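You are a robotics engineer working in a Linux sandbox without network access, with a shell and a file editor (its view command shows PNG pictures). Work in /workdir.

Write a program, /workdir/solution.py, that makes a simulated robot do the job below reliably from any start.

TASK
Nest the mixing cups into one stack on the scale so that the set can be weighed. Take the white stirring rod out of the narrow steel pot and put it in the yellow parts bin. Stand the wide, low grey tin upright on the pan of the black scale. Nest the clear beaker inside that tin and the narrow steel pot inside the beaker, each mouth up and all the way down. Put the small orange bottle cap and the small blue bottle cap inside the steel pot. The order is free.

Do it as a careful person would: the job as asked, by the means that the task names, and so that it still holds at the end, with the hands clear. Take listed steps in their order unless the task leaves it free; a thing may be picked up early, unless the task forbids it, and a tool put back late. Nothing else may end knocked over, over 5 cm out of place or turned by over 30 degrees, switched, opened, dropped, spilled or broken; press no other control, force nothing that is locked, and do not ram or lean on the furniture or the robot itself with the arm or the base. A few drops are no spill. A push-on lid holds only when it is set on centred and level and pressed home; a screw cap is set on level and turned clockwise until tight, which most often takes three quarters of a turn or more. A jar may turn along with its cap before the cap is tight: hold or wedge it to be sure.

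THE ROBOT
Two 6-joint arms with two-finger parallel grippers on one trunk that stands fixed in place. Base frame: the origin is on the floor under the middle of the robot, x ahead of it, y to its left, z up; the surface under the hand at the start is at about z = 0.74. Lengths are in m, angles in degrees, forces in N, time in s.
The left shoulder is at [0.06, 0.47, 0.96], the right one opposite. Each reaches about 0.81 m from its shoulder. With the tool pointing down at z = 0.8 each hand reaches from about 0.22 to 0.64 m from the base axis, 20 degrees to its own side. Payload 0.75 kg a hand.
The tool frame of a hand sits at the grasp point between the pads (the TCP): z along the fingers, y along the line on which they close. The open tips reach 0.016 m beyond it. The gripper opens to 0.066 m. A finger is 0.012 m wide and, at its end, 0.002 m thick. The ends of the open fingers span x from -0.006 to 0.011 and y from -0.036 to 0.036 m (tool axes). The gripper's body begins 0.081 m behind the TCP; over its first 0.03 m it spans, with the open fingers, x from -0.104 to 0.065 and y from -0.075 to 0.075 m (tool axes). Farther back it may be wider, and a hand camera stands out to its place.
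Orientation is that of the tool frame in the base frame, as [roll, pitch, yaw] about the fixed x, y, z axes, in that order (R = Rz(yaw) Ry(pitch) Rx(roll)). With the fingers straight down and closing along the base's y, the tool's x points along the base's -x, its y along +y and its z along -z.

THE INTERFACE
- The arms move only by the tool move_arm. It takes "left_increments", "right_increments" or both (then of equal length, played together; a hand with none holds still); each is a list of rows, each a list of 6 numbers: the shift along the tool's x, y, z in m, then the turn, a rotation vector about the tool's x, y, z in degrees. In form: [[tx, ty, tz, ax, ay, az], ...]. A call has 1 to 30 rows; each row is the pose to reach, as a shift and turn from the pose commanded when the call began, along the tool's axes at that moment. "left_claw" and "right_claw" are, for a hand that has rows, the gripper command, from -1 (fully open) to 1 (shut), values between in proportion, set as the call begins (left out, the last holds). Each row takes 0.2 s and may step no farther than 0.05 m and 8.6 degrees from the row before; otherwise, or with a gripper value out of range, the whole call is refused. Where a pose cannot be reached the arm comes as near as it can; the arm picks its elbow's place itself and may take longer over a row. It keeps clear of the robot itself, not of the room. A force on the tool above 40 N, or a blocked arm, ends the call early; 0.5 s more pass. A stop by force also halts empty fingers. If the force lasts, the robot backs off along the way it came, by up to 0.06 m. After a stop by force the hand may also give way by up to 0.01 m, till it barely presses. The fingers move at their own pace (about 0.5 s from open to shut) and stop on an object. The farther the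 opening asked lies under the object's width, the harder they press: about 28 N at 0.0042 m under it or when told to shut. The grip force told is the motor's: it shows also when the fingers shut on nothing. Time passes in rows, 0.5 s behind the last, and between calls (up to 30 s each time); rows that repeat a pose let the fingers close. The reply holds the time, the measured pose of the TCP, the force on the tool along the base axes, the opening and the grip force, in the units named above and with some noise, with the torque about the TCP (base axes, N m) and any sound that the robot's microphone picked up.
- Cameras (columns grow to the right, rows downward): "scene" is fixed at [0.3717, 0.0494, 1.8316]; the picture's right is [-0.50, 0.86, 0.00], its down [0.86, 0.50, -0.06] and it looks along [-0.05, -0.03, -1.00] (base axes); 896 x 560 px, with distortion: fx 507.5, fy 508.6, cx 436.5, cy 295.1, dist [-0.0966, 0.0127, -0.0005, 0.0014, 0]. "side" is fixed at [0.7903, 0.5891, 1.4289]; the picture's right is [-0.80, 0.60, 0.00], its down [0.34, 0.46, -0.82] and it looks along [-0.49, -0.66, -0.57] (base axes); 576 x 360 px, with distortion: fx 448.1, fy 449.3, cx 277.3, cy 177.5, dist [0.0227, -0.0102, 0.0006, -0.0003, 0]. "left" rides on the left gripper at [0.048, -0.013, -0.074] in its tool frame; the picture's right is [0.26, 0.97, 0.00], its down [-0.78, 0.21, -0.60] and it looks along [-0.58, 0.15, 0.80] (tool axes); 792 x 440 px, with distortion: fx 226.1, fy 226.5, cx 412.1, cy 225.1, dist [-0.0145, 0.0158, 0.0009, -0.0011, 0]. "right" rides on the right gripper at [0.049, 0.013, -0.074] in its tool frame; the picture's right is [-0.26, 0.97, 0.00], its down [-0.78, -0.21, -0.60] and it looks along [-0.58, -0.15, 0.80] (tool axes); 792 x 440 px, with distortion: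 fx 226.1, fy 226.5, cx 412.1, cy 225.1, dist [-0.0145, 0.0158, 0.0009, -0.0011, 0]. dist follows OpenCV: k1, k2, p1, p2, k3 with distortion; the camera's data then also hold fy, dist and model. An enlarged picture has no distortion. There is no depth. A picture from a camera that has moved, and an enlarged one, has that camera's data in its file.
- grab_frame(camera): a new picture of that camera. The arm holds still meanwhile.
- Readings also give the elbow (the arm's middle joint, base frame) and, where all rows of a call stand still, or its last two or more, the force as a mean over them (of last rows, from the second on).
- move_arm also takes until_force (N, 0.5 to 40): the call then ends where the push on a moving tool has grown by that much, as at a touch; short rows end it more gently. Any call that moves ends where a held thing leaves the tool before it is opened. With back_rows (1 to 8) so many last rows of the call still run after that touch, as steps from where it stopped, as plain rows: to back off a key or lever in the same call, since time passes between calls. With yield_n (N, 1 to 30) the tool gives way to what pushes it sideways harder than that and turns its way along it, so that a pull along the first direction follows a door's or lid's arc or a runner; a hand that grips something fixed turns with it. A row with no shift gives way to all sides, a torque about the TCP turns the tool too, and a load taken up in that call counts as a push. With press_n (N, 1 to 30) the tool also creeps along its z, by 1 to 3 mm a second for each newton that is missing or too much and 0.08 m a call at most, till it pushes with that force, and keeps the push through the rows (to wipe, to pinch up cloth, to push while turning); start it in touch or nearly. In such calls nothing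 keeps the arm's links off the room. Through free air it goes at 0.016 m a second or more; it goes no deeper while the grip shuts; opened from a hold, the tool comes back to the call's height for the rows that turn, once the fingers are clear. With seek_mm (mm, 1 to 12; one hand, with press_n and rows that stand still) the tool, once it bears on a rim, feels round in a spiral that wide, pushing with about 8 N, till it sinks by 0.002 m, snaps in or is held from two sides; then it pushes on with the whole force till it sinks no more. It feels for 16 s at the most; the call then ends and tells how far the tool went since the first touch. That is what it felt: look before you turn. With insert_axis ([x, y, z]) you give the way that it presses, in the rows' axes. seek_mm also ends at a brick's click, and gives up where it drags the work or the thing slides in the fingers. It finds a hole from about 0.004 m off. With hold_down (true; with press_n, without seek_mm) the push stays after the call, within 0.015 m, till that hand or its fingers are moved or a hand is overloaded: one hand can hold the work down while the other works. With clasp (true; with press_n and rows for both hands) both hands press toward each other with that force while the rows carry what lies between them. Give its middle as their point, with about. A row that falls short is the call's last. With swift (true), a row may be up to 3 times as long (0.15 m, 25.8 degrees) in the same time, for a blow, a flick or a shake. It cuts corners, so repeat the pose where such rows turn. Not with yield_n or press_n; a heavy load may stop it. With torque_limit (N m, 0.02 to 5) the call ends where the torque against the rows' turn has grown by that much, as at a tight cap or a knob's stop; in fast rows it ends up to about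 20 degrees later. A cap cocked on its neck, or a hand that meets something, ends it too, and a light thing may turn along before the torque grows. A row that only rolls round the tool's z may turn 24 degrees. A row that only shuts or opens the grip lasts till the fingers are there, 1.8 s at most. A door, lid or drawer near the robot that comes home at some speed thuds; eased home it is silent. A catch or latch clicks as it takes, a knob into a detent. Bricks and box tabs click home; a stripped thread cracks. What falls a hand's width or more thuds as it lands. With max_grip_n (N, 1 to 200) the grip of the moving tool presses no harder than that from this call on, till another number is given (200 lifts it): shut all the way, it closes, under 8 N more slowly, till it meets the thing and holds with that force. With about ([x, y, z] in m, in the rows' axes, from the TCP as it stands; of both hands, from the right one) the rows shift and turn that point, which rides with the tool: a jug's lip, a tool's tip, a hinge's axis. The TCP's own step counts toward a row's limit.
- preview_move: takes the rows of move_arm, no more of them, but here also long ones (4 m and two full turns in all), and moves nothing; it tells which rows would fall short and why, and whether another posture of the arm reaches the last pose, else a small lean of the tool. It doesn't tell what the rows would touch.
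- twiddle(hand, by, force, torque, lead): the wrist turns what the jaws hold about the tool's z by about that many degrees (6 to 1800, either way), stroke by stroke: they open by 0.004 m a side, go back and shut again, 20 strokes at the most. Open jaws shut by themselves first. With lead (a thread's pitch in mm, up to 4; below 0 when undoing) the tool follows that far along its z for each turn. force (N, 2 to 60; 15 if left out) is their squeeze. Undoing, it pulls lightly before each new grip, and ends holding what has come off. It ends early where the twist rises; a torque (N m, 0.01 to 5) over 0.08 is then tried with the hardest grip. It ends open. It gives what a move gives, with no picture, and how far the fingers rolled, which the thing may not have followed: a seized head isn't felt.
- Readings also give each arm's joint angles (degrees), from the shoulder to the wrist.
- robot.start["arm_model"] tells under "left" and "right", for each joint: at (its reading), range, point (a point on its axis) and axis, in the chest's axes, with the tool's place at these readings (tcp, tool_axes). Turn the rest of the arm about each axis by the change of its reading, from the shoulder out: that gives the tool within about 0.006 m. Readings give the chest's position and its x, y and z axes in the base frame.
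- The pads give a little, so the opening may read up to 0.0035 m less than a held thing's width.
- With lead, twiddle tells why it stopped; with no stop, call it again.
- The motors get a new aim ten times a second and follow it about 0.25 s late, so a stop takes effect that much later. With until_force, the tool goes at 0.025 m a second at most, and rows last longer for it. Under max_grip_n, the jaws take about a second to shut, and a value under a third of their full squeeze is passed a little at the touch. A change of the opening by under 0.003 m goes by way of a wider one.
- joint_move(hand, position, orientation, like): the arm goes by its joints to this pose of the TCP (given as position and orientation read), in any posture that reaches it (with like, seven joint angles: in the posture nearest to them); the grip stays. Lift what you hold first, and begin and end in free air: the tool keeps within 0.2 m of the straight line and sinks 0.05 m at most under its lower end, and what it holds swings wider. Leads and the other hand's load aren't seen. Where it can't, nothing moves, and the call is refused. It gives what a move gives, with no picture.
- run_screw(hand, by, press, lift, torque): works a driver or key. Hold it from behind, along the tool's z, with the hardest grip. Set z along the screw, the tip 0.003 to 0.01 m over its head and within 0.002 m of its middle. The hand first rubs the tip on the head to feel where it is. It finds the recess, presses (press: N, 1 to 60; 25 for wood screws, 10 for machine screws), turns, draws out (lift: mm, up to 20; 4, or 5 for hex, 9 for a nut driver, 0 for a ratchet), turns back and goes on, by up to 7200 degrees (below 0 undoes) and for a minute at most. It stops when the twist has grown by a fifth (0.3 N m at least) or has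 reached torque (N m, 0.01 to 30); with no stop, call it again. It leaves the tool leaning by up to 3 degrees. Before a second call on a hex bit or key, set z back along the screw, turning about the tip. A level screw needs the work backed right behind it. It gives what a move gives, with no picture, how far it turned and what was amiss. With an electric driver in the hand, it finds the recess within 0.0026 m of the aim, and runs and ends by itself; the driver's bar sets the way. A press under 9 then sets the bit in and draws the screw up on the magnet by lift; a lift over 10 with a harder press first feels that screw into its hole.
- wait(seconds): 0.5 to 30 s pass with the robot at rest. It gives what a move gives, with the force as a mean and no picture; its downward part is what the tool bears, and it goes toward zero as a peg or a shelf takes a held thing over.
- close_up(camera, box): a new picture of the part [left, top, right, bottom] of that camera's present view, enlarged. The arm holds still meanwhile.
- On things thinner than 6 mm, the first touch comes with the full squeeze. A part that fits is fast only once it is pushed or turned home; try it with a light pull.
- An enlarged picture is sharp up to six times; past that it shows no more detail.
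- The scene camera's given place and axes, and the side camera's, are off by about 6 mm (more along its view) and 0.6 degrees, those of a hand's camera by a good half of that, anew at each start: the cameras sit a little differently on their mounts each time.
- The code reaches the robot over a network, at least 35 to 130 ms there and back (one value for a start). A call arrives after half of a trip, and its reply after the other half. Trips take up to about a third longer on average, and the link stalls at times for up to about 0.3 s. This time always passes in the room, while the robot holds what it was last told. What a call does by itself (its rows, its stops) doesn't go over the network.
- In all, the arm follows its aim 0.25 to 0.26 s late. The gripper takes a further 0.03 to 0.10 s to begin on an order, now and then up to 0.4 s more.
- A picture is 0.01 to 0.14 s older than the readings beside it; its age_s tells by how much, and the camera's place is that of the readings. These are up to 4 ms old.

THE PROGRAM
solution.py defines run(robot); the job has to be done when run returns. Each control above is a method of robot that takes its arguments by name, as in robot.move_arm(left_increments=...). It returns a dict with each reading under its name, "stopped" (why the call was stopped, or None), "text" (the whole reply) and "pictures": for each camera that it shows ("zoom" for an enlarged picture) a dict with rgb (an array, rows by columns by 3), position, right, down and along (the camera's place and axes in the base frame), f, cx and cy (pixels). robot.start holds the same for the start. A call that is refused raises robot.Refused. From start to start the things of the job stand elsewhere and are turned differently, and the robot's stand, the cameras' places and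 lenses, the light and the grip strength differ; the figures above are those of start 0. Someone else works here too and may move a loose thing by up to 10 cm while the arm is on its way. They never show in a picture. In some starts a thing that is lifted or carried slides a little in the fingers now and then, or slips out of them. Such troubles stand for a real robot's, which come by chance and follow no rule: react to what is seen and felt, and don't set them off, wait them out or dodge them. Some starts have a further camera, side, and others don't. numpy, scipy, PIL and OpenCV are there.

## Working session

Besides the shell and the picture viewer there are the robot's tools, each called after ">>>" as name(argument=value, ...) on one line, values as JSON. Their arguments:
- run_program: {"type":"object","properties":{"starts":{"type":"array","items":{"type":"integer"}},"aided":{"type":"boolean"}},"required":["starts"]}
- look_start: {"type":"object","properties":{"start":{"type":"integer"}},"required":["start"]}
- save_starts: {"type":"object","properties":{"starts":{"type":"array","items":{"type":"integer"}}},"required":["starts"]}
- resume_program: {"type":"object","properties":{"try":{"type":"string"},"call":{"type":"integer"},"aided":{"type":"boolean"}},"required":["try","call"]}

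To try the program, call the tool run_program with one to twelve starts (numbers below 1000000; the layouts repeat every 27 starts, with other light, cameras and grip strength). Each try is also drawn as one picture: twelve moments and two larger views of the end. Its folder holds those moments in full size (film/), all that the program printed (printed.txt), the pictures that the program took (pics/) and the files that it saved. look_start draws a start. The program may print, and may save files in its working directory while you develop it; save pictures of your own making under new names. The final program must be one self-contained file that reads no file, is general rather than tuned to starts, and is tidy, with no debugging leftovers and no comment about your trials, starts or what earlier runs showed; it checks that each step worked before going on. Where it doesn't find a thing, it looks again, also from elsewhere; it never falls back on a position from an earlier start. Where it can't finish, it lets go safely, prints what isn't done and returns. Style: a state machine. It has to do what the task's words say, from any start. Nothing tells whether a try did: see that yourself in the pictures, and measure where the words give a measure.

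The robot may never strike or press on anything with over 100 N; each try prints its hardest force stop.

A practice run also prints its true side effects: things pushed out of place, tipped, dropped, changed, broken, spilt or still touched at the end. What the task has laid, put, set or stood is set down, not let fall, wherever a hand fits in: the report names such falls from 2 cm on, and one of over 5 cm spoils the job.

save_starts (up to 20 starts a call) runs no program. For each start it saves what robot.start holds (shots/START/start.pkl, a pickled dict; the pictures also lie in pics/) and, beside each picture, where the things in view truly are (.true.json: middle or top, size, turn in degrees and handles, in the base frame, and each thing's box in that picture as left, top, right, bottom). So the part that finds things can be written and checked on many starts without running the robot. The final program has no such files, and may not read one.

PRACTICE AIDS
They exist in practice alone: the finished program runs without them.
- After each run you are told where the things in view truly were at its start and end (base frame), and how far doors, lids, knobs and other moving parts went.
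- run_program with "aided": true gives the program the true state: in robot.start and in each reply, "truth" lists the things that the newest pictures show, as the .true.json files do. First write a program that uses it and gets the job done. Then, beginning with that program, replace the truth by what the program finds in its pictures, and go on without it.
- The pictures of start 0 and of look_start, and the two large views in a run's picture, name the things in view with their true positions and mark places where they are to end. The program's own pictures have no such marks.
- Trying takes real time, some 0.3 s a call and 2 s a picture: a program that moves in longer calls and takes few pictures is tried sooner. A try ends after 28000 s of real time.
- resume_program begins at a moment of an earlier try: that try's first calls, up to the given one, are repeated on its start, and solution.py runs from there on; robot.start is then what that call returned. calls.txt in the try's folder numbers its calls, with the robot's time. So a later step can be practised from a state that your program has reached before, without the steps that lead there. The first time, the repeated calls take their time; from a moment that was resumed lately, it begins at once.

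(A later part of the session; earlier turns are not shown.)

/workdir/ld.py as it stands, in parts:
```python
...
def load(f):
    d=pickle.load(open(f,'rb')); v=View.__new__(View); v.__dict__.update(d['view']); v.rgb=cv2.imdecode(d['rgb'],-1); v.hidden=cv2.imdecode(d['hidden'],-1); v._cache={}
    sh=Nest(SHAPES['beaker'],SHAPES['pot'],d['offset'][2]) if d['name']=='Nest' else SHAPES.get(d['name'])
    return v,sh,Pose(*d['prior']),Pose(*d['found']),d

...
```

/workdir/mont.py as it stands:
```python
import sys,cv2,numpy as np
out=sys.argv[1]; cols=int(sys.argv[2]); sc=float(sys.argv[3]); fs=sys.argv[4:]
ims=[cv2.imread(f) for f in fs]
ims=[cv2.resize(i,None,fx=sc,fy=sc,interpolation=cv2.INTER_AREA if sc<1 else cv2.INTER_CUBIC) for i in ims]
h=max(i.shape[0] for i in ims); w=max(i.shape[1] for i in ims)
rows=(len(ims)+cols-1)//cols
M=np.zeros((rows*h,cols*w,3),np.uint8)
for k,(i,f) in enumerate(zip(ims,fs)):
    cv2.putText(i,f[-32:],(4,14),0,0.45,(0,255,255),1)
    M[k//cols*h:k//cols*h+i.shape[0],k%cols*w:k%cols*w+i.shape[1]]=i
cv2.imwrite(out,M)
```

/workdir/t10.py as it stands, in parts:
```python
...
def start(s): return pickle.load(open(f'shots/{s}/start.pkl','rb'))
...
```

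View /workdir/runs/036_start184/film.png

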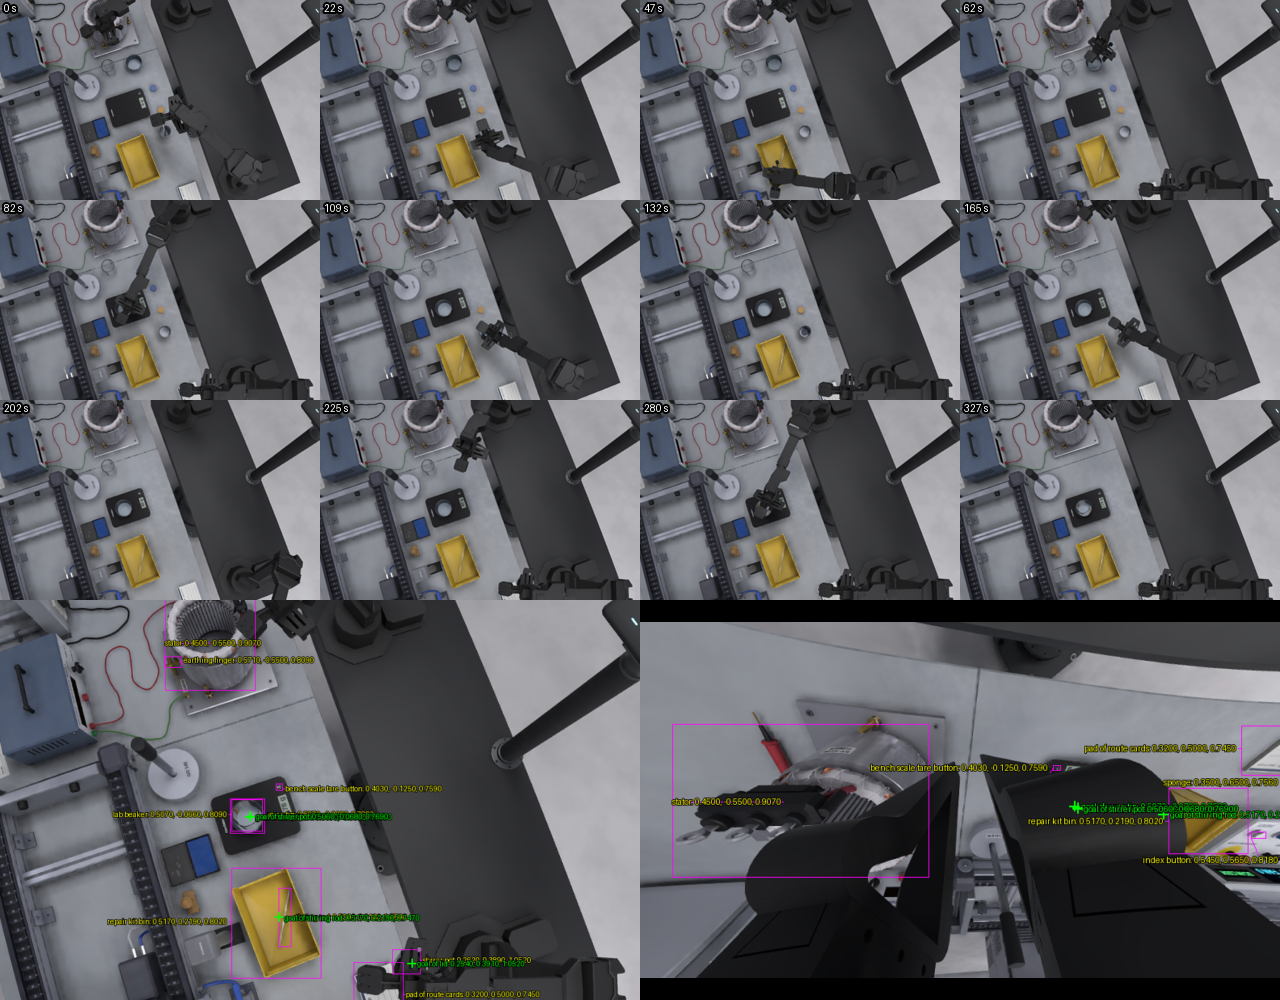

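```bash
cd /workdir && cat > t39.py <<'E'
import sys,re,glob
for d in sorted(sum([glob.glob('runs/%s_*'%a) for a in sys.argv[1:]],[])):
    o=d[-8:]; cur=None
    for l in open(d+'/log.txt'):
        m=re.match(r"  ==> \('(.*?)', '(.).*host (\S+)",l)
        if m and (m[3] in('beaker','tin','pot') or m[1]=='push'): o+='\n    %s %s'%(m[1][:3],m[2]); cur=m[1]
        elif m: cur=None
        m=re.match(r"   creep #\d+ (\w+) (.*?) ?end (\[.*?\])",l)
        if m and cur:
            S=[[float(x) for x in re.split('[,/]',s)] for s in m[2].split()]
            at=min(S,key=lambda s:abs(s[2]-9)) if S else 0
            o+=' <%s n%d rim %s end%s>'%(m[1][0],len(S),at if cur!='push' else '',re.sub(r'\s+',' ',m[3]))
        m=re.match(r"   sink #\d+ (\S+) lag (\S+) side (\[.*?\])",l)
        if m and cur: o+=' %s'%(m[2])
        m=re.match(r"   gauge (\S+)",l)
        if m and cur=='push': o+=' g'+m[1]
    print(o[:1500])
E
python t39.py 036
```

```text
6_start0
    blu l <T n11 rim [0.8, -2.4, 9.3, 4.0] end[ 0.3 -0.1 0.2]> -2.1
    ora l <T n11 rim [1.0, -1.4, 8.3, 3.0] end[0.3 0.1 0.1]> -3.6
    pot l <T n9 rim [0.0, -0.3, 9.9, 1.0] end[0. 0.5 0.2]> 0.5 0.8 0.5 1.6 6.5
    pus l g19.0 g18.5 g-5.5 g-6.0 <T n3 rim  end[ 0.1 0.4 -0.8]> g-10.5
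    bea r <T n12 rim [0.1, -0.2, 8.6, 2.0] end[0.1 0.5 0.2]> -3.3 -3.3 -3.3 -3.4 5.0
6_start1
    blu l <T n12 rim [0.4, -1.2, 8.7, 6.0] end[-1.2 0.1 -0.6]> -3.5
    ora l <T n12 rim [0.2, 0.0, 8.9, 6.0] end[-0.5 0.1 0.2]> -3.0
    pot l <T n9 rim [0.6, 0.4, 7.8, -1.0] end[ 0.2 0.5 -0.3]> 1.1 0.2 -0.3 0.9 6.2
    pus l g18.5 g18.5 g-5.5 g-5.0 <T n3 rim  end[-1.6 1.1 0.5]> g-11.0
    bea l <T n7 rim [1.7, 1.0, 9.4, -4.0] end[0.2 0.1 0.3]> 1.2 2.3 2.8 2.1 3.5
start165
    blu l <T n11 rim [1.7, -1.4, 10.1, 3.0] end[ 0.5 -0.1 0.5]> -1.6
    ora l <T n11 rim [0.8, -0.1, 9.5, 0.0] end[ 0.2 -0.1 0.3]> -2.1
    pot l <T n8 rim [-0.0, 0.0, 9.7, 1.0] end[-0.4 -0. -0.2]> 1.4 2.1 2.3 2.0 6.5
    pus l g20.0 g19.5 g-6.0 g-6.0 <T n4 rim  end[1.2 0.5 0.2]> g-8.5 g-9.0 <T n4 rim  end[ 0.1 0.6 -0.9]> g-10.0
    bea r <T n10 rim [-0.3, -0.5, 7.7, 1.0] end[-0.1 -0.5 -0.5]> -2.2 -2.6 -2.3 -1.9 4.7
start167
    blu l <T n11 rim [0.8, -0.7, 9.8, 5.0] end[-0.1 -0.4 0.6]> -3.6
    ora l <T n14 rim [0.2, -0.1, 9.9, 9.0] end[-0.7 0.4 -0.1]> -6.2
    bea l <T n10 rim [-0.5, -1.3, 9.2, 2.0] end[-0.4 -0.1 -0.3]> -1.3 -1.6 -0.9 -0.2 3.6
start169
    blu l <T n10 rim [2.3, -1.7, 9.6, 3.0] end[-0. 0.9 -0.8]> -1.8
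    ora l <T n10 rim [0.6, -0.8, 9.5, 5.0] end[-0.5 0.3 0.5]> -3.4
    pot l <T n12 rim [1.1, -0.8, 9.0, 4.0] end[0.1 0.8 0.3]> -3.4 -5.2 -3.4 -4.3 5.2
    pus l g19.5 g19.0 g-4.5 g-5.0 <T n4 rim  end[-1. 0. 0.4]> g-9.0
    bea l <T n16 rim [0.3, -0.7, 8.6, 8.0] end[-0.6 0.6 1.1]> -14.1 -15.7 -10.1 -5.7 6.7
start170
    blu l <F n7 rim [0.7, -0.2, 15.5, 9.0] end[ 1.6 -0.8 15.8]> <T n11 rim [1.3, -0.5, 9.4, 4.0] end[-0.2 0.7 -0.5]> -3.4
    ora l <F n8 rim [1.3, 0.1, 13.6, 11.0] end[ 0.8 0.4 12.6]> <T n12 rim [2.3, -2.2, 9.7, 3.0] end[-0.7 0.5 -0.8]> -3.3
    pot l <F n12 rim [-0.4, -0.1, 8.6, 6.0] end[ 0.2 -0.5 4.1]> <T n12 rim [-0.3, -1.8, 9.7, 9.0] end[-0.6 2.2 -2. ]> -1.5 1.0 1.4 0.3 6.8
    pus l g20.0 g19.5 g-6.0 g-6.0 <T n2 rim  end[-0.5 2.1 -0.4]> g-10.0
    bea r <T n9 rim [0.3, -0.5, 8.3, -1.0] end[-0.3 -0.9 -0.5]> -0.5 -1.7 -1.2 -1.7 3.8
start174
    blu l <T n11 rim [1.4, -0.7, 9.0, 6.0] end[-0.3 -0.1 0.5]> -1.7
    ora l <T n13 rim [1.1, 0.4, 9.3, 8.0] end[-0.7 0.5 -1. ]> -2.6
    pot l <T n14 rim [-0.9, 0.4, 9.6, 3.0] end[0. 0.1 1.8]> -16.0 -11.9 -11.2 -7.9 1.0 6.0
    pus l g16.0 g16.0 g-5.5 g-6.0 <T n2 rim  end[-0.4 0.4 0.4]> g-10.5
    bea r <T n12 rim [-0.9, 0.4, 8.8, -2.0] end[ 0.3 -0.5 0.2]> -6.6 -6.2 -6.0 -5.3 2.7 7.8
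start178
    blu l <T n11 rim [1.0, -0.3, 9.9, 5.0] end[-0.3 -0.1 0.4]> -2.8
    ora l <F n10 rim [0.4, -0.5, 9.7, 11.0] end[ 0.2 -0.2 8.3]> <T n11 rim [0.1, -0.2, 7.7, 5.0] end[-0.4 0.3 0.2]> -3.5
    pot l <T n9 rim [-0.7, -0.4, 8.6, -0.0] end[-1. 0.6 -0.2]> 1.7 1.8 1.7 1.8 3.5
    pus l g17.5 g17.0 g-6.0 g-6.5 <T n4 rim  end[-0.3 0.8 -0.1]> g-10.5
    bea l <T n11 rim [-0.8, -1.3, 9.0, 2.0] end[0.7 0.1 0.1]> -4.1 -4.4 -4.2 -4.3 3.7
start179
    blu l <F n6 rim [1.9, -0.2, 17.2, 10.0] end[ 0.9 -0.8 16.4]> <T n11 rim [1.1, 0.9, 8.5, 3.0] end[-0.2 -0.4 0.6]> -4.6
    ora r <F n9 rim [0.7, 0.9, 11.1, 10.0] end[ 0.5 0.6 10.4]> <T n12 rim [-0.3, 0.2, 8.2, 3.0] end[-0.5 0.1 -1.7]> -2.9
    pus r g2.5 g4.0 g5.0
    pus r g2.5 g2.0 g6.5
    pus r g2.5 g4.0 g6.0
    pus r g2.5 g2.5 g2.5
    pus r g2.5 g2.0 g3.0
    pus r g2.5 g1.5 g7.0
    pus r g2.5 g2.5 g6.5
    bea r <T n9 rim [1.0, -0.6, 9.2, 0.0] end[-0.2 -0.8 -0.7]> 1.4 2.3 1.8 1.5 0.0 2.4 7.2
start184
    blu l <T n9 rim [0.3, 0.6, 9.9, 1.0] end[-0.4 -0.4 -0.3]> 1.4
    ora l <F n5 rim [1.2, -1.3, 19.0, 10.0] end[ 0.9 -0.8 18. ]> <T n12 rim [2.4, -1.8, 10.0, 3.0] end[-0.1 -0.5 -0.5]> -3.5
    bea r <T n9 rim [-0.1, 2.3, 8.8, -0.0] end[-0.3 -0.1 -0.3]> 2.2 2.7 1.5 2.3 3.7
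start188
    blu l <F n6 rim [1.5, 0.9, 16.7, 8.0] end[ 1.5 -0.6 16.5]> <T n10 rim [0.3, -1.0, 9.4, 4.0] end[-0.5 -0.3 0.5]> -2.4
    ora l <F n7 rim [0.1, 0.1, 15.5, 11.0] end[ 1.1 -0.5 16.1]> <T n11 rim [0.4, -0.9, 8.5, 4.0] end[-0.8 0.1 0.2]> -3.2
    pot l <T n13 rim [0.5, -0.1, 9.2, 4.0] end[-0.3 0.8 -0.9]> -7.5 -6.7 -6.3 -5.0 3.0
    pus l g17.5 g17.0 g-6.5 g-7.0 <T n2 rim  end[-0.5 1.7 -0.7]> g-10.5
    bea r <T n9 rim [0.3, -0.5, 9.9, -3.0] end[-0. -0.8 -2.8]> 2.0 2.0 1.2 1.3 4.6
_start81
    blu l <T n11 rim [1.4, -2.0, 8.5, 4.0] end[-0.8 0.4 -0.9]> -0.5
    ora l <T n11 rim [0.6, -2.0, 8.6, 6.0] end[-0.4 0. 0.4]> -3.6
    pot l <T n9 rim [-0.8, 0.4, 8.9, -0.0] end[-0.6 -0.7 0.5]> -0.3 0.2 -0.0 0.3 5.9
    pus l g19.0 g19.5 g-7.0 g-7.0 <T n3 rim  end[-0. 0.3 0.3]> g-7.0 g-7.0 <T n4 rim  end[ 0.1 0.5 -0.6]> g-7.0 g-7.0 <T n4 rim  end[ 0.2 0.1 -0.2]> g-5.5 g-5.5 <T n4 rim  end[0.8 0.1 0.5]> g-10.5
    bea r <T n14 rim [-0.5, 0.3, 8.2, 5.0] end[-0.1 0. 1.3]> -11.5 -12.0 -10.7 -9.2 2.9 7.8
```

```bash
cd /workdir && grep -n -B22 -A28 "XX Blocked the right arm stopped" runs/036_start1/log.txt | grep -v "fit_upright" | cut -c1-260; echo; grep -n -B12 -A16 "XX Setback" runs/036_start169/log.txt | cut -c1-260
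```

```text
32-SURVEY #29 t=53 real 137
33-   L018 #30 confirm scale off [ 0.1 -0.   0.5] lean [0. 0.] sup 0.87 seen 1.00
34-   L019 #30 confirm bin off [0.2 0.2 1.4] lean [-0.  0.] sup 0.82 seen 1.00
40-  AT scale [517.  26. 758.] bin [542. 277. 865.] tin [ 318. -241.  800.] beaker [ 444. -215.  835.] pot [349. 219. 820.] blue cap [330. -33. 756.] orange cap [330.  98. 756.] rod [542. 277. 746.] missing []
41-PLAN #36 t=53 real 166
42-  ==> ('tin', 'right', 0, 1) host scale tilt 28 cost 3.9 [503.2  25.1 818. ]
43-APPROACH #37 t=53 real 167 w 0.0659 tip [ 270.1 -380.2 1078.1] bias [ 0.3 10.6 -1.9] skew [0. 0. 0.]
44-   L025 #40 fit tin off [ 2.7 -6.2 -3.5] lean [ 2.1 -1.2] sup 0.87 seen 1.00
45-   mv [-5.4 -0.4  2.4] [0.7 1.7 1.8] [-0.3  0.1 -1. ] q [ 0.9  5.9 -1.2]
46-   L026 #44 fit tin off [ 1.3 -1.8  1. ] lean [-0.4  0.5] sup 0.78 seen 0.86
47-GRASP #44 t=66 real 188 w 0.0338 tip [ 288.9 -205.2  813.5] bias [-5.9 19.6 -1.1] skew [ 1.5 -0.6 -0.8]
48-   shut #46 w 0.0029 Fg 33.1 tip [-27.3  34.9 -17.2]
49-   L027 #48 measure_load tin off [ 0.6  1.7 -2.1] lean [ 1.8 -2.2] sup 0.76 seen 0.54
50-  load [ -2.2 -42.4 -14.3] lean [ 2.2 -2.1] w 0.0025
51-CARRY #48 t=71 real 200 w 0.0025 tip [ 289.9 -206.3  797.4] bias [-5.9 19.6 -1.1] skew [ 1.5 -0.6 -0.8]
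52-  !! stretch 0.243 F [-0.6, -0.1, -13.0] tip [ 290.2 -206.   797.8] goal [474.7  55.1 810.9]
53-  !! #49 None | right hand out of reach, approached as far as the arm can: row 1 (row 1: the arm can't take that pose from this posture; short by 0.003 m and 2.0 degrees) right joints allow a turn about the tool's z of: [190.0, -210.0]
54:  XX Blocked the right arm stopped: fell short
55-RECOVER #49 t=73 real 202 w 0.0025 tip [ 290.2 -206.   797.8] bias [-5.9 19.6 -1.1] skew [ 1.5 -0.6 -0.8]
56-   L028 #52 measure_load tin off [-0.2 -0.1  0. ] lean [-0.  -0.1] sup 0.82 seen 0.54
57-   sink #54 6.0 lag -1.3 side [-2.8  0.7] F [-8.6, -6.3, 4.6] w 0.0025 
58-   sink #55 6.0 lag 2.7 side [0.1 2. ] F [-8.5, -7.5, 7.2] w 0.0029 
59-  XX Blocked the right arm does not reach [ 0.3 -0.2  0.8]
60-RECOVER #55 t=88 real 234 w 0.0029 tip [ 287.6 -206.2  783.5] bias [-5.9 19.6 -1.1] skew [ 1.5 -0.6 -0.8]
61-  XX Blocked the right arm does not reach [ 0.3 -0.2  0.8]
62-RECOVER #55 t=88 real 234 w 0.0029 tip [ 287.6 -206.2  783.5] bias [-5.9 19.6 -1.1] skew [ 1.5 -0.6 -0.8]
63-SURVEY #59 t=97 real 245
64-   L029 #60 confirm scale off [ 0.  -0.   0.5] lean [0. 0.] sup 0.87 seen 1.00
65-   L030 #60 confirm bin off [ 0.2 -0.8  1.9] lean [-0.  0.] sup 0.84 seen 1.00
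71-  AT scale [517.  26. 758.] bin [542. 277. 865.] tin [ 309. -236.  800.] beaker [ 444. -215.  835.] pot [349. 219. 820.] blue cap [330. -33. 756.] orange cap [330.  98. 756.] rod [542. 277. 746.] missing []
72-PLAN #66 t=97 real 276
73-  ==> ('tin', 'right', 15, 1) host scale tilt 26 cost 4.7 [503.2  25.2 818. ]
74-APPROACH #67 t=97 real 278 w 0.0137 tip [ 265.3 -374.9 1077.5] bias [-4.6 18.  -0.5] skew [ 2.  -0.5 -1.1]
75-   L036 #70 fit tin off [0.3 5.7 2.4] lean [-0.3 -1.2] sup 0.90 seen 0.99
76-   L037 #73 fit tin off [ 1.7 -1.7 -0.1] lean [-0.2  0.2] sup 0.82 seen 0.88
77-GRASP #73 t=110 real 295 w 0.0338 tip [ 271.6 -211.6  813.8] bias [-6.3 15.2 -2.4] skew [ 2.   0.6 -1.1]
78-   mv [ 0.3 -3.7  1. ] [-2.2 -3.8 -1.5] [-2.3 -4.5 -2.7] [-1.7 -3.6 -1.8] q [ 61.6   9.3 -79.8]
79-   shut #78 w 0.0036 Fg 32.9 tip [-35.2  20.8 -17.6]
80-   L038 #80 measure_load tin off [-1.7 -1.6 -2.2] lean [ 2.7 -2.1] sup 0.79 seen 0.55
81-  load [ -3.4 -42.8 -16. ] lean [ 2.8 -2.5] w 0.0032
82-CARRY #80 t=119 real 309 w 0.0032 tip [ 271.1 -215.2  797.2] bias [-6.3 15.2 -2.4] skew [ 2.   0.6 -1.1]

116-   L051 #138 confirm scale off [ 0.1  0.1 -1.2] lean [ 0. -0.] sup 0.92 seen 1.00
117-   L052 #138 confirm bin off [-0.   0.  -0.1] lean [-0.  0.] sup 0.92 seen 1.00
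118-   L053 #139 fit_upright tin off [-0.2 -0.8  7.4] lean [-0.  0.] sup 0.90 seen 1.00
119-   L054 #140 fit_upright beaker off [  0.6  -1.  -10.9] lean [-0.  0.] sup 0.93 seen 1.00
120-   L055 #141 fit_upright pot off [-0.5  0.9  0.5] lean [-0.  0.] sup 0.91 seen 1.00
121-   L056 #142 fit_upright orange cap off [ -9.7 -10.1 -14.6] lean [0. 0.] sup 0.28 seen 1.00
122-  AT scale [534.  16. 758.] bin [518. 259. 865.] tin [520.  17. 818.] beaker [ 548. -156.  835.] pot [367. 211. 820.] blue cap [367. 211. 760.] orange cap [367. 211. 760.] rod [518. 259. 746.] missing []
123-PLAN #143 t=188 real 445
124-  ==> ('beaker', 'right', 0, 1) host None tilt 12 cost 0.8 [350. -10. 835.]
125-APPROACH #149 t=188 real 459 w 0.0143 tip [ 283.4 -392.8 1081. ] bias [13.8 -2.5  1.4] skew [-0.3 -1.9  0.2]
126-   L057 #152 fit beaker off [ 1.6 -0.5 -0.1] lean [-0.9 -0. ] sup 0.85 seen 0.93
127-   L058 #155 fit beaker off [-7.1  1.2 -0.1] lean [0.1 1. ] sup 0.29 seen 0.86
128:  XX Setback the beaker is not where it was seen
129-RECOVER #155 t=205 real 477 w 0.0343 tip [ 531.3 -127.3  850.1] bias [13.3 -2.1  2. ] skew [-0.9 -1.1  0.3]
130-SURVEY #157 t=211 real 483
131-   L059 #158 confirm scale off [ 0.   0.1 -1.2] lean [ 0. -0.] sup 0.92 seen 1.00
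132-   L060 #158 confirm bin off [ 0.   0.1 -0.1] lean [-0.  0.] sup 0.92 seen 1.00
133-   L061 #159 fit_upright tin off [-0.2 -0.8  7.3] lean [-0.  0.] sup 0.90 seen 1.00
134-   L062 #160 fit_upright beaker off [-0.2  2.6  0.1] lean [ 0. -0.] sup 0.15 seen 1.00
135-   L063 #161 fit_upright pot off [ 0.1 -0.2  0.4] lean [-0.  0.] sup 0.91 seen 1.00
136-   L064 #162 fit_upright beaker off [ 0.9  2.5 -4.1] lean [-0.  0.] sup 0.94 seen 1.00
137-   L065 #163 fit_upright orange cap off [-10.1  -9.5 -16.6] lean [0. 0.] sup 0.28 seen 1.00
138-  AT scale [534.  16. 758.] bin [518. 259. 865.] tin [520.  17. 818.] pot [367. 211. 820.] beaker [ 574. -218.  835.] blue cap [367. 211. 760.] orange cap [367. 211. 760.] rod [518. 259. 746.] missing []
139-PLAN #164 t=211 real 506
140-  ==> ('beaker', 'right', 15, 1) host None tilt 10 cost 2.0 [350. -10. 835.]
141-APPROACH #170 t=211 real 517 w 0.0343 tip [ 280.9 -389.6 1078.2] bias [13.5 -2.3  1.7] skew [-0.6 -1.5  0.3]
142-   L066 #173 fit beaker off [-0.4  1.2 -0.1] lean [-0.2 -0.4] sup 0.84 seen 0.91
143-   mv [ 2.2 -3.5 -0.5] [ 2.2  0.6 -0.5] [-2.6 -1.8 -1. ] [-0.9  0.2 -0.4] q [  2.8  61.6 -17.1]
144-   L067 #178 fit beaker off [-0.1  0.5  0.7] lean [-0.2  0.4] sup 0.93 seen 0.82
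```

```bash
cd /workdir && awk '/^PRESS/{c++} c>=1' runs/036_start81/log.txt | grep -v "^   L" | head -40 | cut -c1-520; grep -A12 "^SEAT" runs/036_start169/log.txt | grep -v "^   L" | cut -c1-100;  grep "bear" runs/036_start169/log.txt runs/036_start165/log.txt; python - <<'E'
import pickle,numpy as np
s=pickle.load(open('runs/036_start1/start.pkl','rb')); print(s['arm_model']['right']['range'],s['arm_model']['right']['at'])
E
```

```text
PRESS #285 t=344 real 887 w 0.0112 tip [ 266.8  382.4 1080.9] bias [-2.7 -7.4  1.4] skew [-1.4 -1.2  0.5]
   gauge 19.0 off [0.6 2.5 0.8] sup 0.87 
   gauge 19.5 off [1.  0.  0.1] sup 0.94 
   bear #353 244 s from [ 1.3 -1.9 17.7] z/lead/F 17.7/0/5 12.6/0/5 11.6/4/10 9.8/7/12 9.0/11/15 7.0/15/17 5.6/18/19 2.8/20/19 0.7/22/18 0.2/27/26 -1.4/23/19 -3.2/25/22 -4.7/24/21 -6.0/25/22 -6.9/24/20 -7.9/27/23 -8.7/25/20 -9.3/28/24 -10.2/25/20 -11.1/26/22 -12.3/26/21 -13.3/25/21 -14.4/26/23 -15.4/24/20 -15.8/25/22 -16.2/25/23 -16.3/23/20 -16.5/27/25 -16.8/24/22 -17.0/25/22 -17.2/25/22 -17.4/25/23 -17.6/23/19 -17.6/27/24 -17.7/25/23 side [ 0.9 -2.2] F [0.0, -0.8, 22.9] w 0.0403 
   gauge -7.0 off [-0.9  1.8 -0.9] sup 0.84 
SEAT #357 t=616 real 1494 w 0.0203 tip [270.7  -5.6 895.6] bias [ -1.9 -10.6   1.2] skew [ 0.2 -1.5  0.2]
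   gauge -7.0 off [ 0.7 -0.3  0.8] sup 0.94 
   creep #364 True -0.3,-0.7,6.4/0 0.1,-0.4,4.4/0 -0.0,0.1,2.5/0 end [-0.   0.3  0.3] F [0.4, -2.0, 5.6]
   shut #366 w 0.0063 Fg 2.6 tip [-30.9 -13.3  -2.7]
   gauge -7.0 off [ 0.8  2.  -0.7] sup 0.84 
   gauge -7.0 off [ 0.9 -0.5  0.6] sup 0.93 
   creep #378 True 0.5,-0.5,6.8/1 0.0,-0.2,4.0/-0 0.3,-0.3,2.7/1 0.1,0.1,0.9/1 end [ 0.1  0.5 -0.6] F [0.6, -0.7, 5.2]
   shut #380 w 0.0061 Fg 3.3 tip [-30.3 -12.9  -1.7]
   gauge -7.0 off [ 1.3  3.4 -0.6] sup 0.83 
   gauge -7.0 off [ 0.1 -0.2  0.7] sup 0.92 
   creep #393 True 0.8,-0.1,6.5/0 0.7,-0.1,4.1/0 0.9,-0.5,2.2/0 0.2,-0.2,0.9/0 end [ 0.2  0.1 -0.2] F [1.4, -2.1, 5.5]
   shut #395 w 0.0029 Fg 3.8 tip [-31.1 -15.    0.8]
   bear #414 50 s from [-31.1 -15.    0.8] z/lead/F 0.8/-1/5 0.8/4/10 0.5/9/11 -0.1/13/17 -0.2/17/18 0.0/20/20 -0.1/20/20 -0.2/21/20 -0.3/21/20 side [ 4.4 -0.3] F [2.2, -9.1, 20.1] w 0.0029 
   gauge -5.5 off [-2.1 11.8 -0.1] sup 0.86 
   gauge -5.5 off [ 0.1 -0.3  0.6] sup 0.92 
   creep #426 True 1.0,-1.4,6.5/0 1.1,-1.0,4.5/0 1.1,-0.4,2.6/1 0.9,-0.1,1.4/1 end [0.8 0.1 0.5] F [0.5, -3.9, 5.7]
   shut #428 w 0.0034 Fg 3.8 tip [-29.7 -13.   -0.7]
   bear #476 135 s from [-29.7 -13.   -0.7] z/lead/F -0.7/-4/6 -0.9/1/8 -2.4/4/9 -3.3/8/14 -3.8/13/20 -4.5/13/16 -4.5/18/22 -5.2/15/18 -5.4/18/17 -6.4/21/21 -6.6/19/19 -7.1/20/19 -7.7/21/21 -8.2/19/17 -8.5/23/21 -9.0/22/20 -9.4/22/19 -9.4/23/22 -9.3/21/19 -9.3/22/21 side [ 2.7 -0.2] F [0.0, 0.4, 20.6] w 0.0036 
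   gauge -10.5 off [ 4.2  7.5 -1.3] sup 0.81 
SURVEY #482 t=943 real 2424
  AT scale [491. -74. 758.] bin [463. 238. 865.] tin [492. -72. 818.] beaker [313.  16. 835.] pot [313.  18. 824.] blue cap [313.  18. 764.] orange cap [313.  18. 764.] rod [463. 238. 746.] missing []
PLAN #494 t=943 real 2461
  ==> ('beaker', 'right', 0, 1) host tin tilt 16 cost 0.2 [491.9 -72.3 857. ]
APPROACH #495 t=943 real 2462 w 0.0141 tip [ 273.6 -391.5 1078.2] bias [ 3.6 -1.1 -0.8] skew [-0.5 -0.4  0.1]
   gauge -11.0 off [ 1.3  1.4 -0.9] sup 0.90 
   gauge -11.0 off [-0.5  0.3  0.5] sup 0.94 
GRASP #500 t=958 real 2480 w 0.0340 tip [287.1  32.6 849.5] bias [ 2.8 -2.4 -0.4] skew [-0.3 -0.1  0.1]
   shut #502 w 0.0057 Fg 25.1 tip [-26.4  16.8 -24. ]
  load [ -3.7 -31.5 -23. ] lean [0.9 0. ] w 0.0057
CARRY #504 t=967 real 2511 w 0.0057 tip [284.5  30.5 821.5] bias [ 2.8 -2.4 -0.4] skew [-0.3 -0.1  0.1]
ALIGN #505 t=974 real 2537 w 0.0059 tip [ 522.4 -127.7  899.1] bias [ 2.8 -2.4 -0.4] skew [-0.3 -0.1  0.1]
  load [ -3.6 -32.4 -22.3] lean [ 0.3 -0.3] w 0.0059
LOWER #513 t=980 real 2576 w 0.0059 tip [474.  -46.8 899.6] bias [ 3.2 -1.3 -2.1] skew [-0.2 -0.7  0. ]
   creep #528 True -1.3,-1.7,12.0/-5 -1.4,-1.7,11.8/-3 -0.9,-1.0,11.8/-1 -0.5,-0.6,12.1/1 -0.4,0.4,12.3/3 -0.3,0.7,11.2/4 -0.1,0.9,10.7/6 -0.5,0.3,8.2/5 -0.3,0.3,7.7/7 -0.3,0.3,6.8/8 -0.7,0.1,5.0/8 -0.4,0.3,4.5/10 0.3,0.4,3.7/11 -0.4,-0.0,1.5/11 end [-0.1  0.   1.3] F [6.3, 7.7, -0.3]
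   sink #529 10.1 lag -11.5 side [ 0.5 -1.9] F [-1.1, 0.5, 3.1] w 0.0059 
SEAT #299 t=492 real 1224 w 0.0197 tip [310.5  -3.8 897.2] bias [ 13.3 -12.4   3.2] skew [-1.7 -1.1 
   mv [ 3.6 -1.8  0.9] [-0.1 -1.4 -2.2] [1.4 1.  0.3] q [-0.1 55.4 -0.1]
   gauge -5.0 off [-0.  -0.4  1.3] sup 0.94 
runs/036_start169/log.txt:   bear #295 147 s from [ 1.6 -2.7 17.3] z/lead/F 17.3/0/6 12.9/1/5 10.1/3/8 8.4/6/10 5.7/9/13 4.6/13/16 3.5/16/19 0.6/17/16 0.3/22/22 -1.7/20/17 -2.1/24/24 -3.9/21/17 -4.2/25/24 -5.8/22/18 -6.1/27/23 -7.5/24/19 -9.0/27/22 -10.2/27/23 -11.7/24/21 -13.0/24/20 -14.5/26/21 -15.4/26/23 -15.6/24/22 -15.7/24/21 -15.9/25/22 -15.9/25/19 side [ 1.3 -1.5] F [-0.3, 1.8, 19.0] w 0.0416 
runs/036_start169/log.txt:   bear #352 119 s from [-30.3 -15.4  -2. ] z/lead/F -2.0/-1/3 -1.9/4/8 -3.1/8/11 -3.5/12/15 -3.8/17/19 -4.4/17/18 -5.0/20/19 -5.4/21/19 -5.8/22/20 -6.4/22/20 -6.7/21/18 -7.1/23/20 -7.5/23/20 -7.8/23/19 -8.0/24/20 -8.2/25/20 -8.0/26/22 side [3.2 0.6] F [-1.9, 4.3, 21.5] w 0.0043 
runs/036_start165/log.txt:   bear #304 187 s from [ 1.  -1.2 17.2] z/lead/F 17.2/-0/-1 16.1/4/0 14.5/7/0 14.2/12/3 11.5/14/3 9.0/17/6 8.0/21/8 7.1/25/10 6.6/29/13 6.0/33/15 5.4/38/16 4.9/42/18 4.3/47/20 1.8/47/19 -0.4/49/20 -2.1/50/22 -3.7/49/20 -5.4/51/22 -6.6/49/17 -6.9/54/26 -8.2/50/21 -9.7/50/22 -11.0/49/20 -12.5/51/22 -13.9/50/20 -15.1/51/22 -16.2/50/23 -16.5/49/19 -16.8/53/24 -16.9/50/22 -17.0/50/20 -17.1/52/23 -17.3/50/21 side [ 1.5 -1. ] F [2.0, -2.9, 21.4] w 0.0422 
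runs/036_start165/log.txt:   bear #355 103 s from [-27.6 -16.   -2.8] z/lead/F -2.8/-2/6 -2.5/4/10 -4.5/7/12 -4.5/12/18 -5.2/14/15 -5.3/19/22 -6.1/17/17 -6.4/21/19 -6.7/22/20 -6.9/22/18 -7.3/25/22 -7.4/22/16 -7.5/27/26 -7.5/25/22 -7.5/23/20 -7.7/23/19 side [3.4 0.7] F [0.4, -0.7, 19.1] w 0.0029 
runs/036_start165/log.txt:   bear #391 63 s from [-28.6 -16.9  -4.9] z/lead/F -4.9/-1/5 -4.9/4/10 -6.7/7/12 -6.6/12/17 -7.7/16/18 -8.1/19/18 -8.6/21/19 -8.5/23/20 -8.6/23/20 -8.5/23/20 side [ 3.7 -0.3] F [5.2, -8.5, 20.3] w 0.0029 
[[-175.0, 175.0], [-104.0, 70.0], [0.0, 0.0], [2.0, 178.0], [-175.0, 175.0], [-105.0, 126.0], [-175.0, 175.0]] [59.98, 12.71, 0.0, 70.43, 0.2, 97.49, 59.82]
```

```bash
cd /workdir && grep -n "gauge" -B1 runs/036_start81/log.txt | grep "L[0-9]" | cut -c1-90; ls runs/036_start81/pics | tail -42 | tr '\n' ' '; grep -h "shut #.*Fg [2-6]\.[0-9] " runs/03[456]_*/log.txt | awk '{print $4,$6,$NF}' | tr '\n' ';'
```

```text
270-   L171 #288 fit Nest off [ 1.1  2.2 -5.6] lean [-1.8 -0.5] sup 0.78 seen 0.96
281-   L181 #290 fit Nest off [ 1.1 -0.1 -5.6] lean [-0.4  0.1] sup 0.89 seen 0.93
293-   L191 #357 fit Nest off [ 0.   0.7 -0.7] lean [ 0.8 -0.9] sup 0.53 seen 0.88
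305-   L201 #360 fit Nest off [ 0.4 -0.2 -0.1] lean [-0.4  0.1] sup 0.71 seen 0.79
318-   L211 #370 fit Nest off [ 2.1 -0.5 -4.9] lean [-0.1 -1.5] sup 0.54 seen 0.87
329-   L221 #373 fit Nest off [ 3.3 -0.7 -2.5] lean [ 0.5 -0.1] sup 0.74 seen 0.76
342-   L231 #384 fit Nest off [ 1.  -0.1 -2.4] lean [-0.9 -2.2] sup 0.49 seen 0.86
353-   L241 #388 fit Nest off [-0.1  0.3  0.2] lean [-0.2  0.3] sup 0.72 seen 0.79
372-   L256 #418 fit Nest off [-11.2  15.4  -6.5] lean [-0.9  4.2] sup 0.45 seen 0.93
383-   L266 #421 fit Nest off [ 0.2 -0.2  0.6] lean [-0.   0.1] sup 0.72 seen 0.76
411-   L290 #480 fit Nest off [-8.  11.9 -6. ] lean [-0.8  4.7] sup 0.44 seen 0.93
430-   L303 #498 fit Nest off [ 1.3  1.4 -0.9] lean [ 0.  -0.3] sup 0.90 seen 0.98
432-   L304 #500 fit Nest off [-0.5  0.3  0.5] lean [-0. -0.] sup 0.94 seen 0.86
539_zoom.json 539_zoom.png 540_zoom.json 540_zoom.png 541_zoom.json 541_zoom.png 542_zoom.json 542_zoom.png 543_zoom.json 543_zoom.png 544_zoom.json 544_zoom.png 548_zoom.json 548_zoom.png 550_zoom.json 550_zoom.png 554_zoom.json 554_zoom.png 556_zoom.json 556_zoom.png 557_zoom.json 557_zoom.png 559_zoom.json 559_zoom.png 560_zoom.json 560_zoom.png 562_zoom.json 562_zoom.png 563_zoom.json 563_zoom.png 590_scene.json 590_scene.png 591_zoom.json 591_zoom.png 592_zoom.json 592_zoom.png 593_zoom.json 593_zoom.png 594_zoom.json 594_zoom.png 595_zoom.json 595_zoom.png 0.0028 3.9 -1.3];0.0032 2.3 0.1];0.0026 5.4 -0.9];0.0026 5.7 -0.8];0.0026 6.1 -0.8];0.0026 5.7 -0.6];0.0026 6.0 -0.7];0.0026 5.4 -0.7];0.0026 5.4 -0.7];0.0026 5.2 -0.8];0.0026 5.8 ];0.0026 5.1 -1.1];0.0036 4.1 0.7];0.0026 5.7 0.1];0.0026 5.3 0.2];0.0026 5.4 0.3];0.0026 5.5 0.6];0.0048 2.0 ];0.0029 3.4 -2.4];0.0068 5.5 -13.6];0.0056 3.6 -4.4];0.0028 5.3 -0.7];0.0028 4.8 -2.1];0.0028 4.7 -1.2];0.0027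 5.2 1.9];0.0062 5.5 -5.9];0.0027 5.5 0.1];0.0027 5.6 1.8];0.0059 5.3 -4.6];0.0027 5.9 1.3];0.0027 5.3 1.2];0.0027 6.1 1.4];0.0027 5.1 1.1];0.0027 5.1 0.9];0.0033 4.2 0.7];0.0035 3.7 -0.1];0.0028 5.9 -0.7];0.0035 4.0 ];0.0033 2.6 ];0.0038 5.7 -2.9];0.0027 4.5 -2.9];0.0047 3.2 -0.8];0.0043 5.1 ];0.0043 5.1 -4.3];0.0037 4.0 -2.7];0.0040 4.8 -1.8];0.0036 4.8 -3.1];0.0042 5.2 -1.7];0.0045 2.9 -2.5];0.0032 3.9 ];0.0029 5.9 -2.3];0.0027 5.2 -2.8];0.0027 4.7 -4.9];0.0041 4.2 ];0.0029 2.7 -2.3];0.0042 5.2 -2.3];0.0038 2.9 -3.6];0.0030 2.2 -3.9];0.0063 2.6 -2.7];0.0061 3.3 -1.7];0.0029 3.8 0.8];0.0034 3.8 -0.7];
```

```bash
cd /workdir && python mont.py v/a.png 3 0.8 runs/036_start81/L201.jpg runs/036_start81/L221.jpg runs/036_start81/L266.jpg && python -c "
import cv2; print(cv2.imread('/workdir/v/a.png').shape)"
```

```text
(353, 1902, 3)
```

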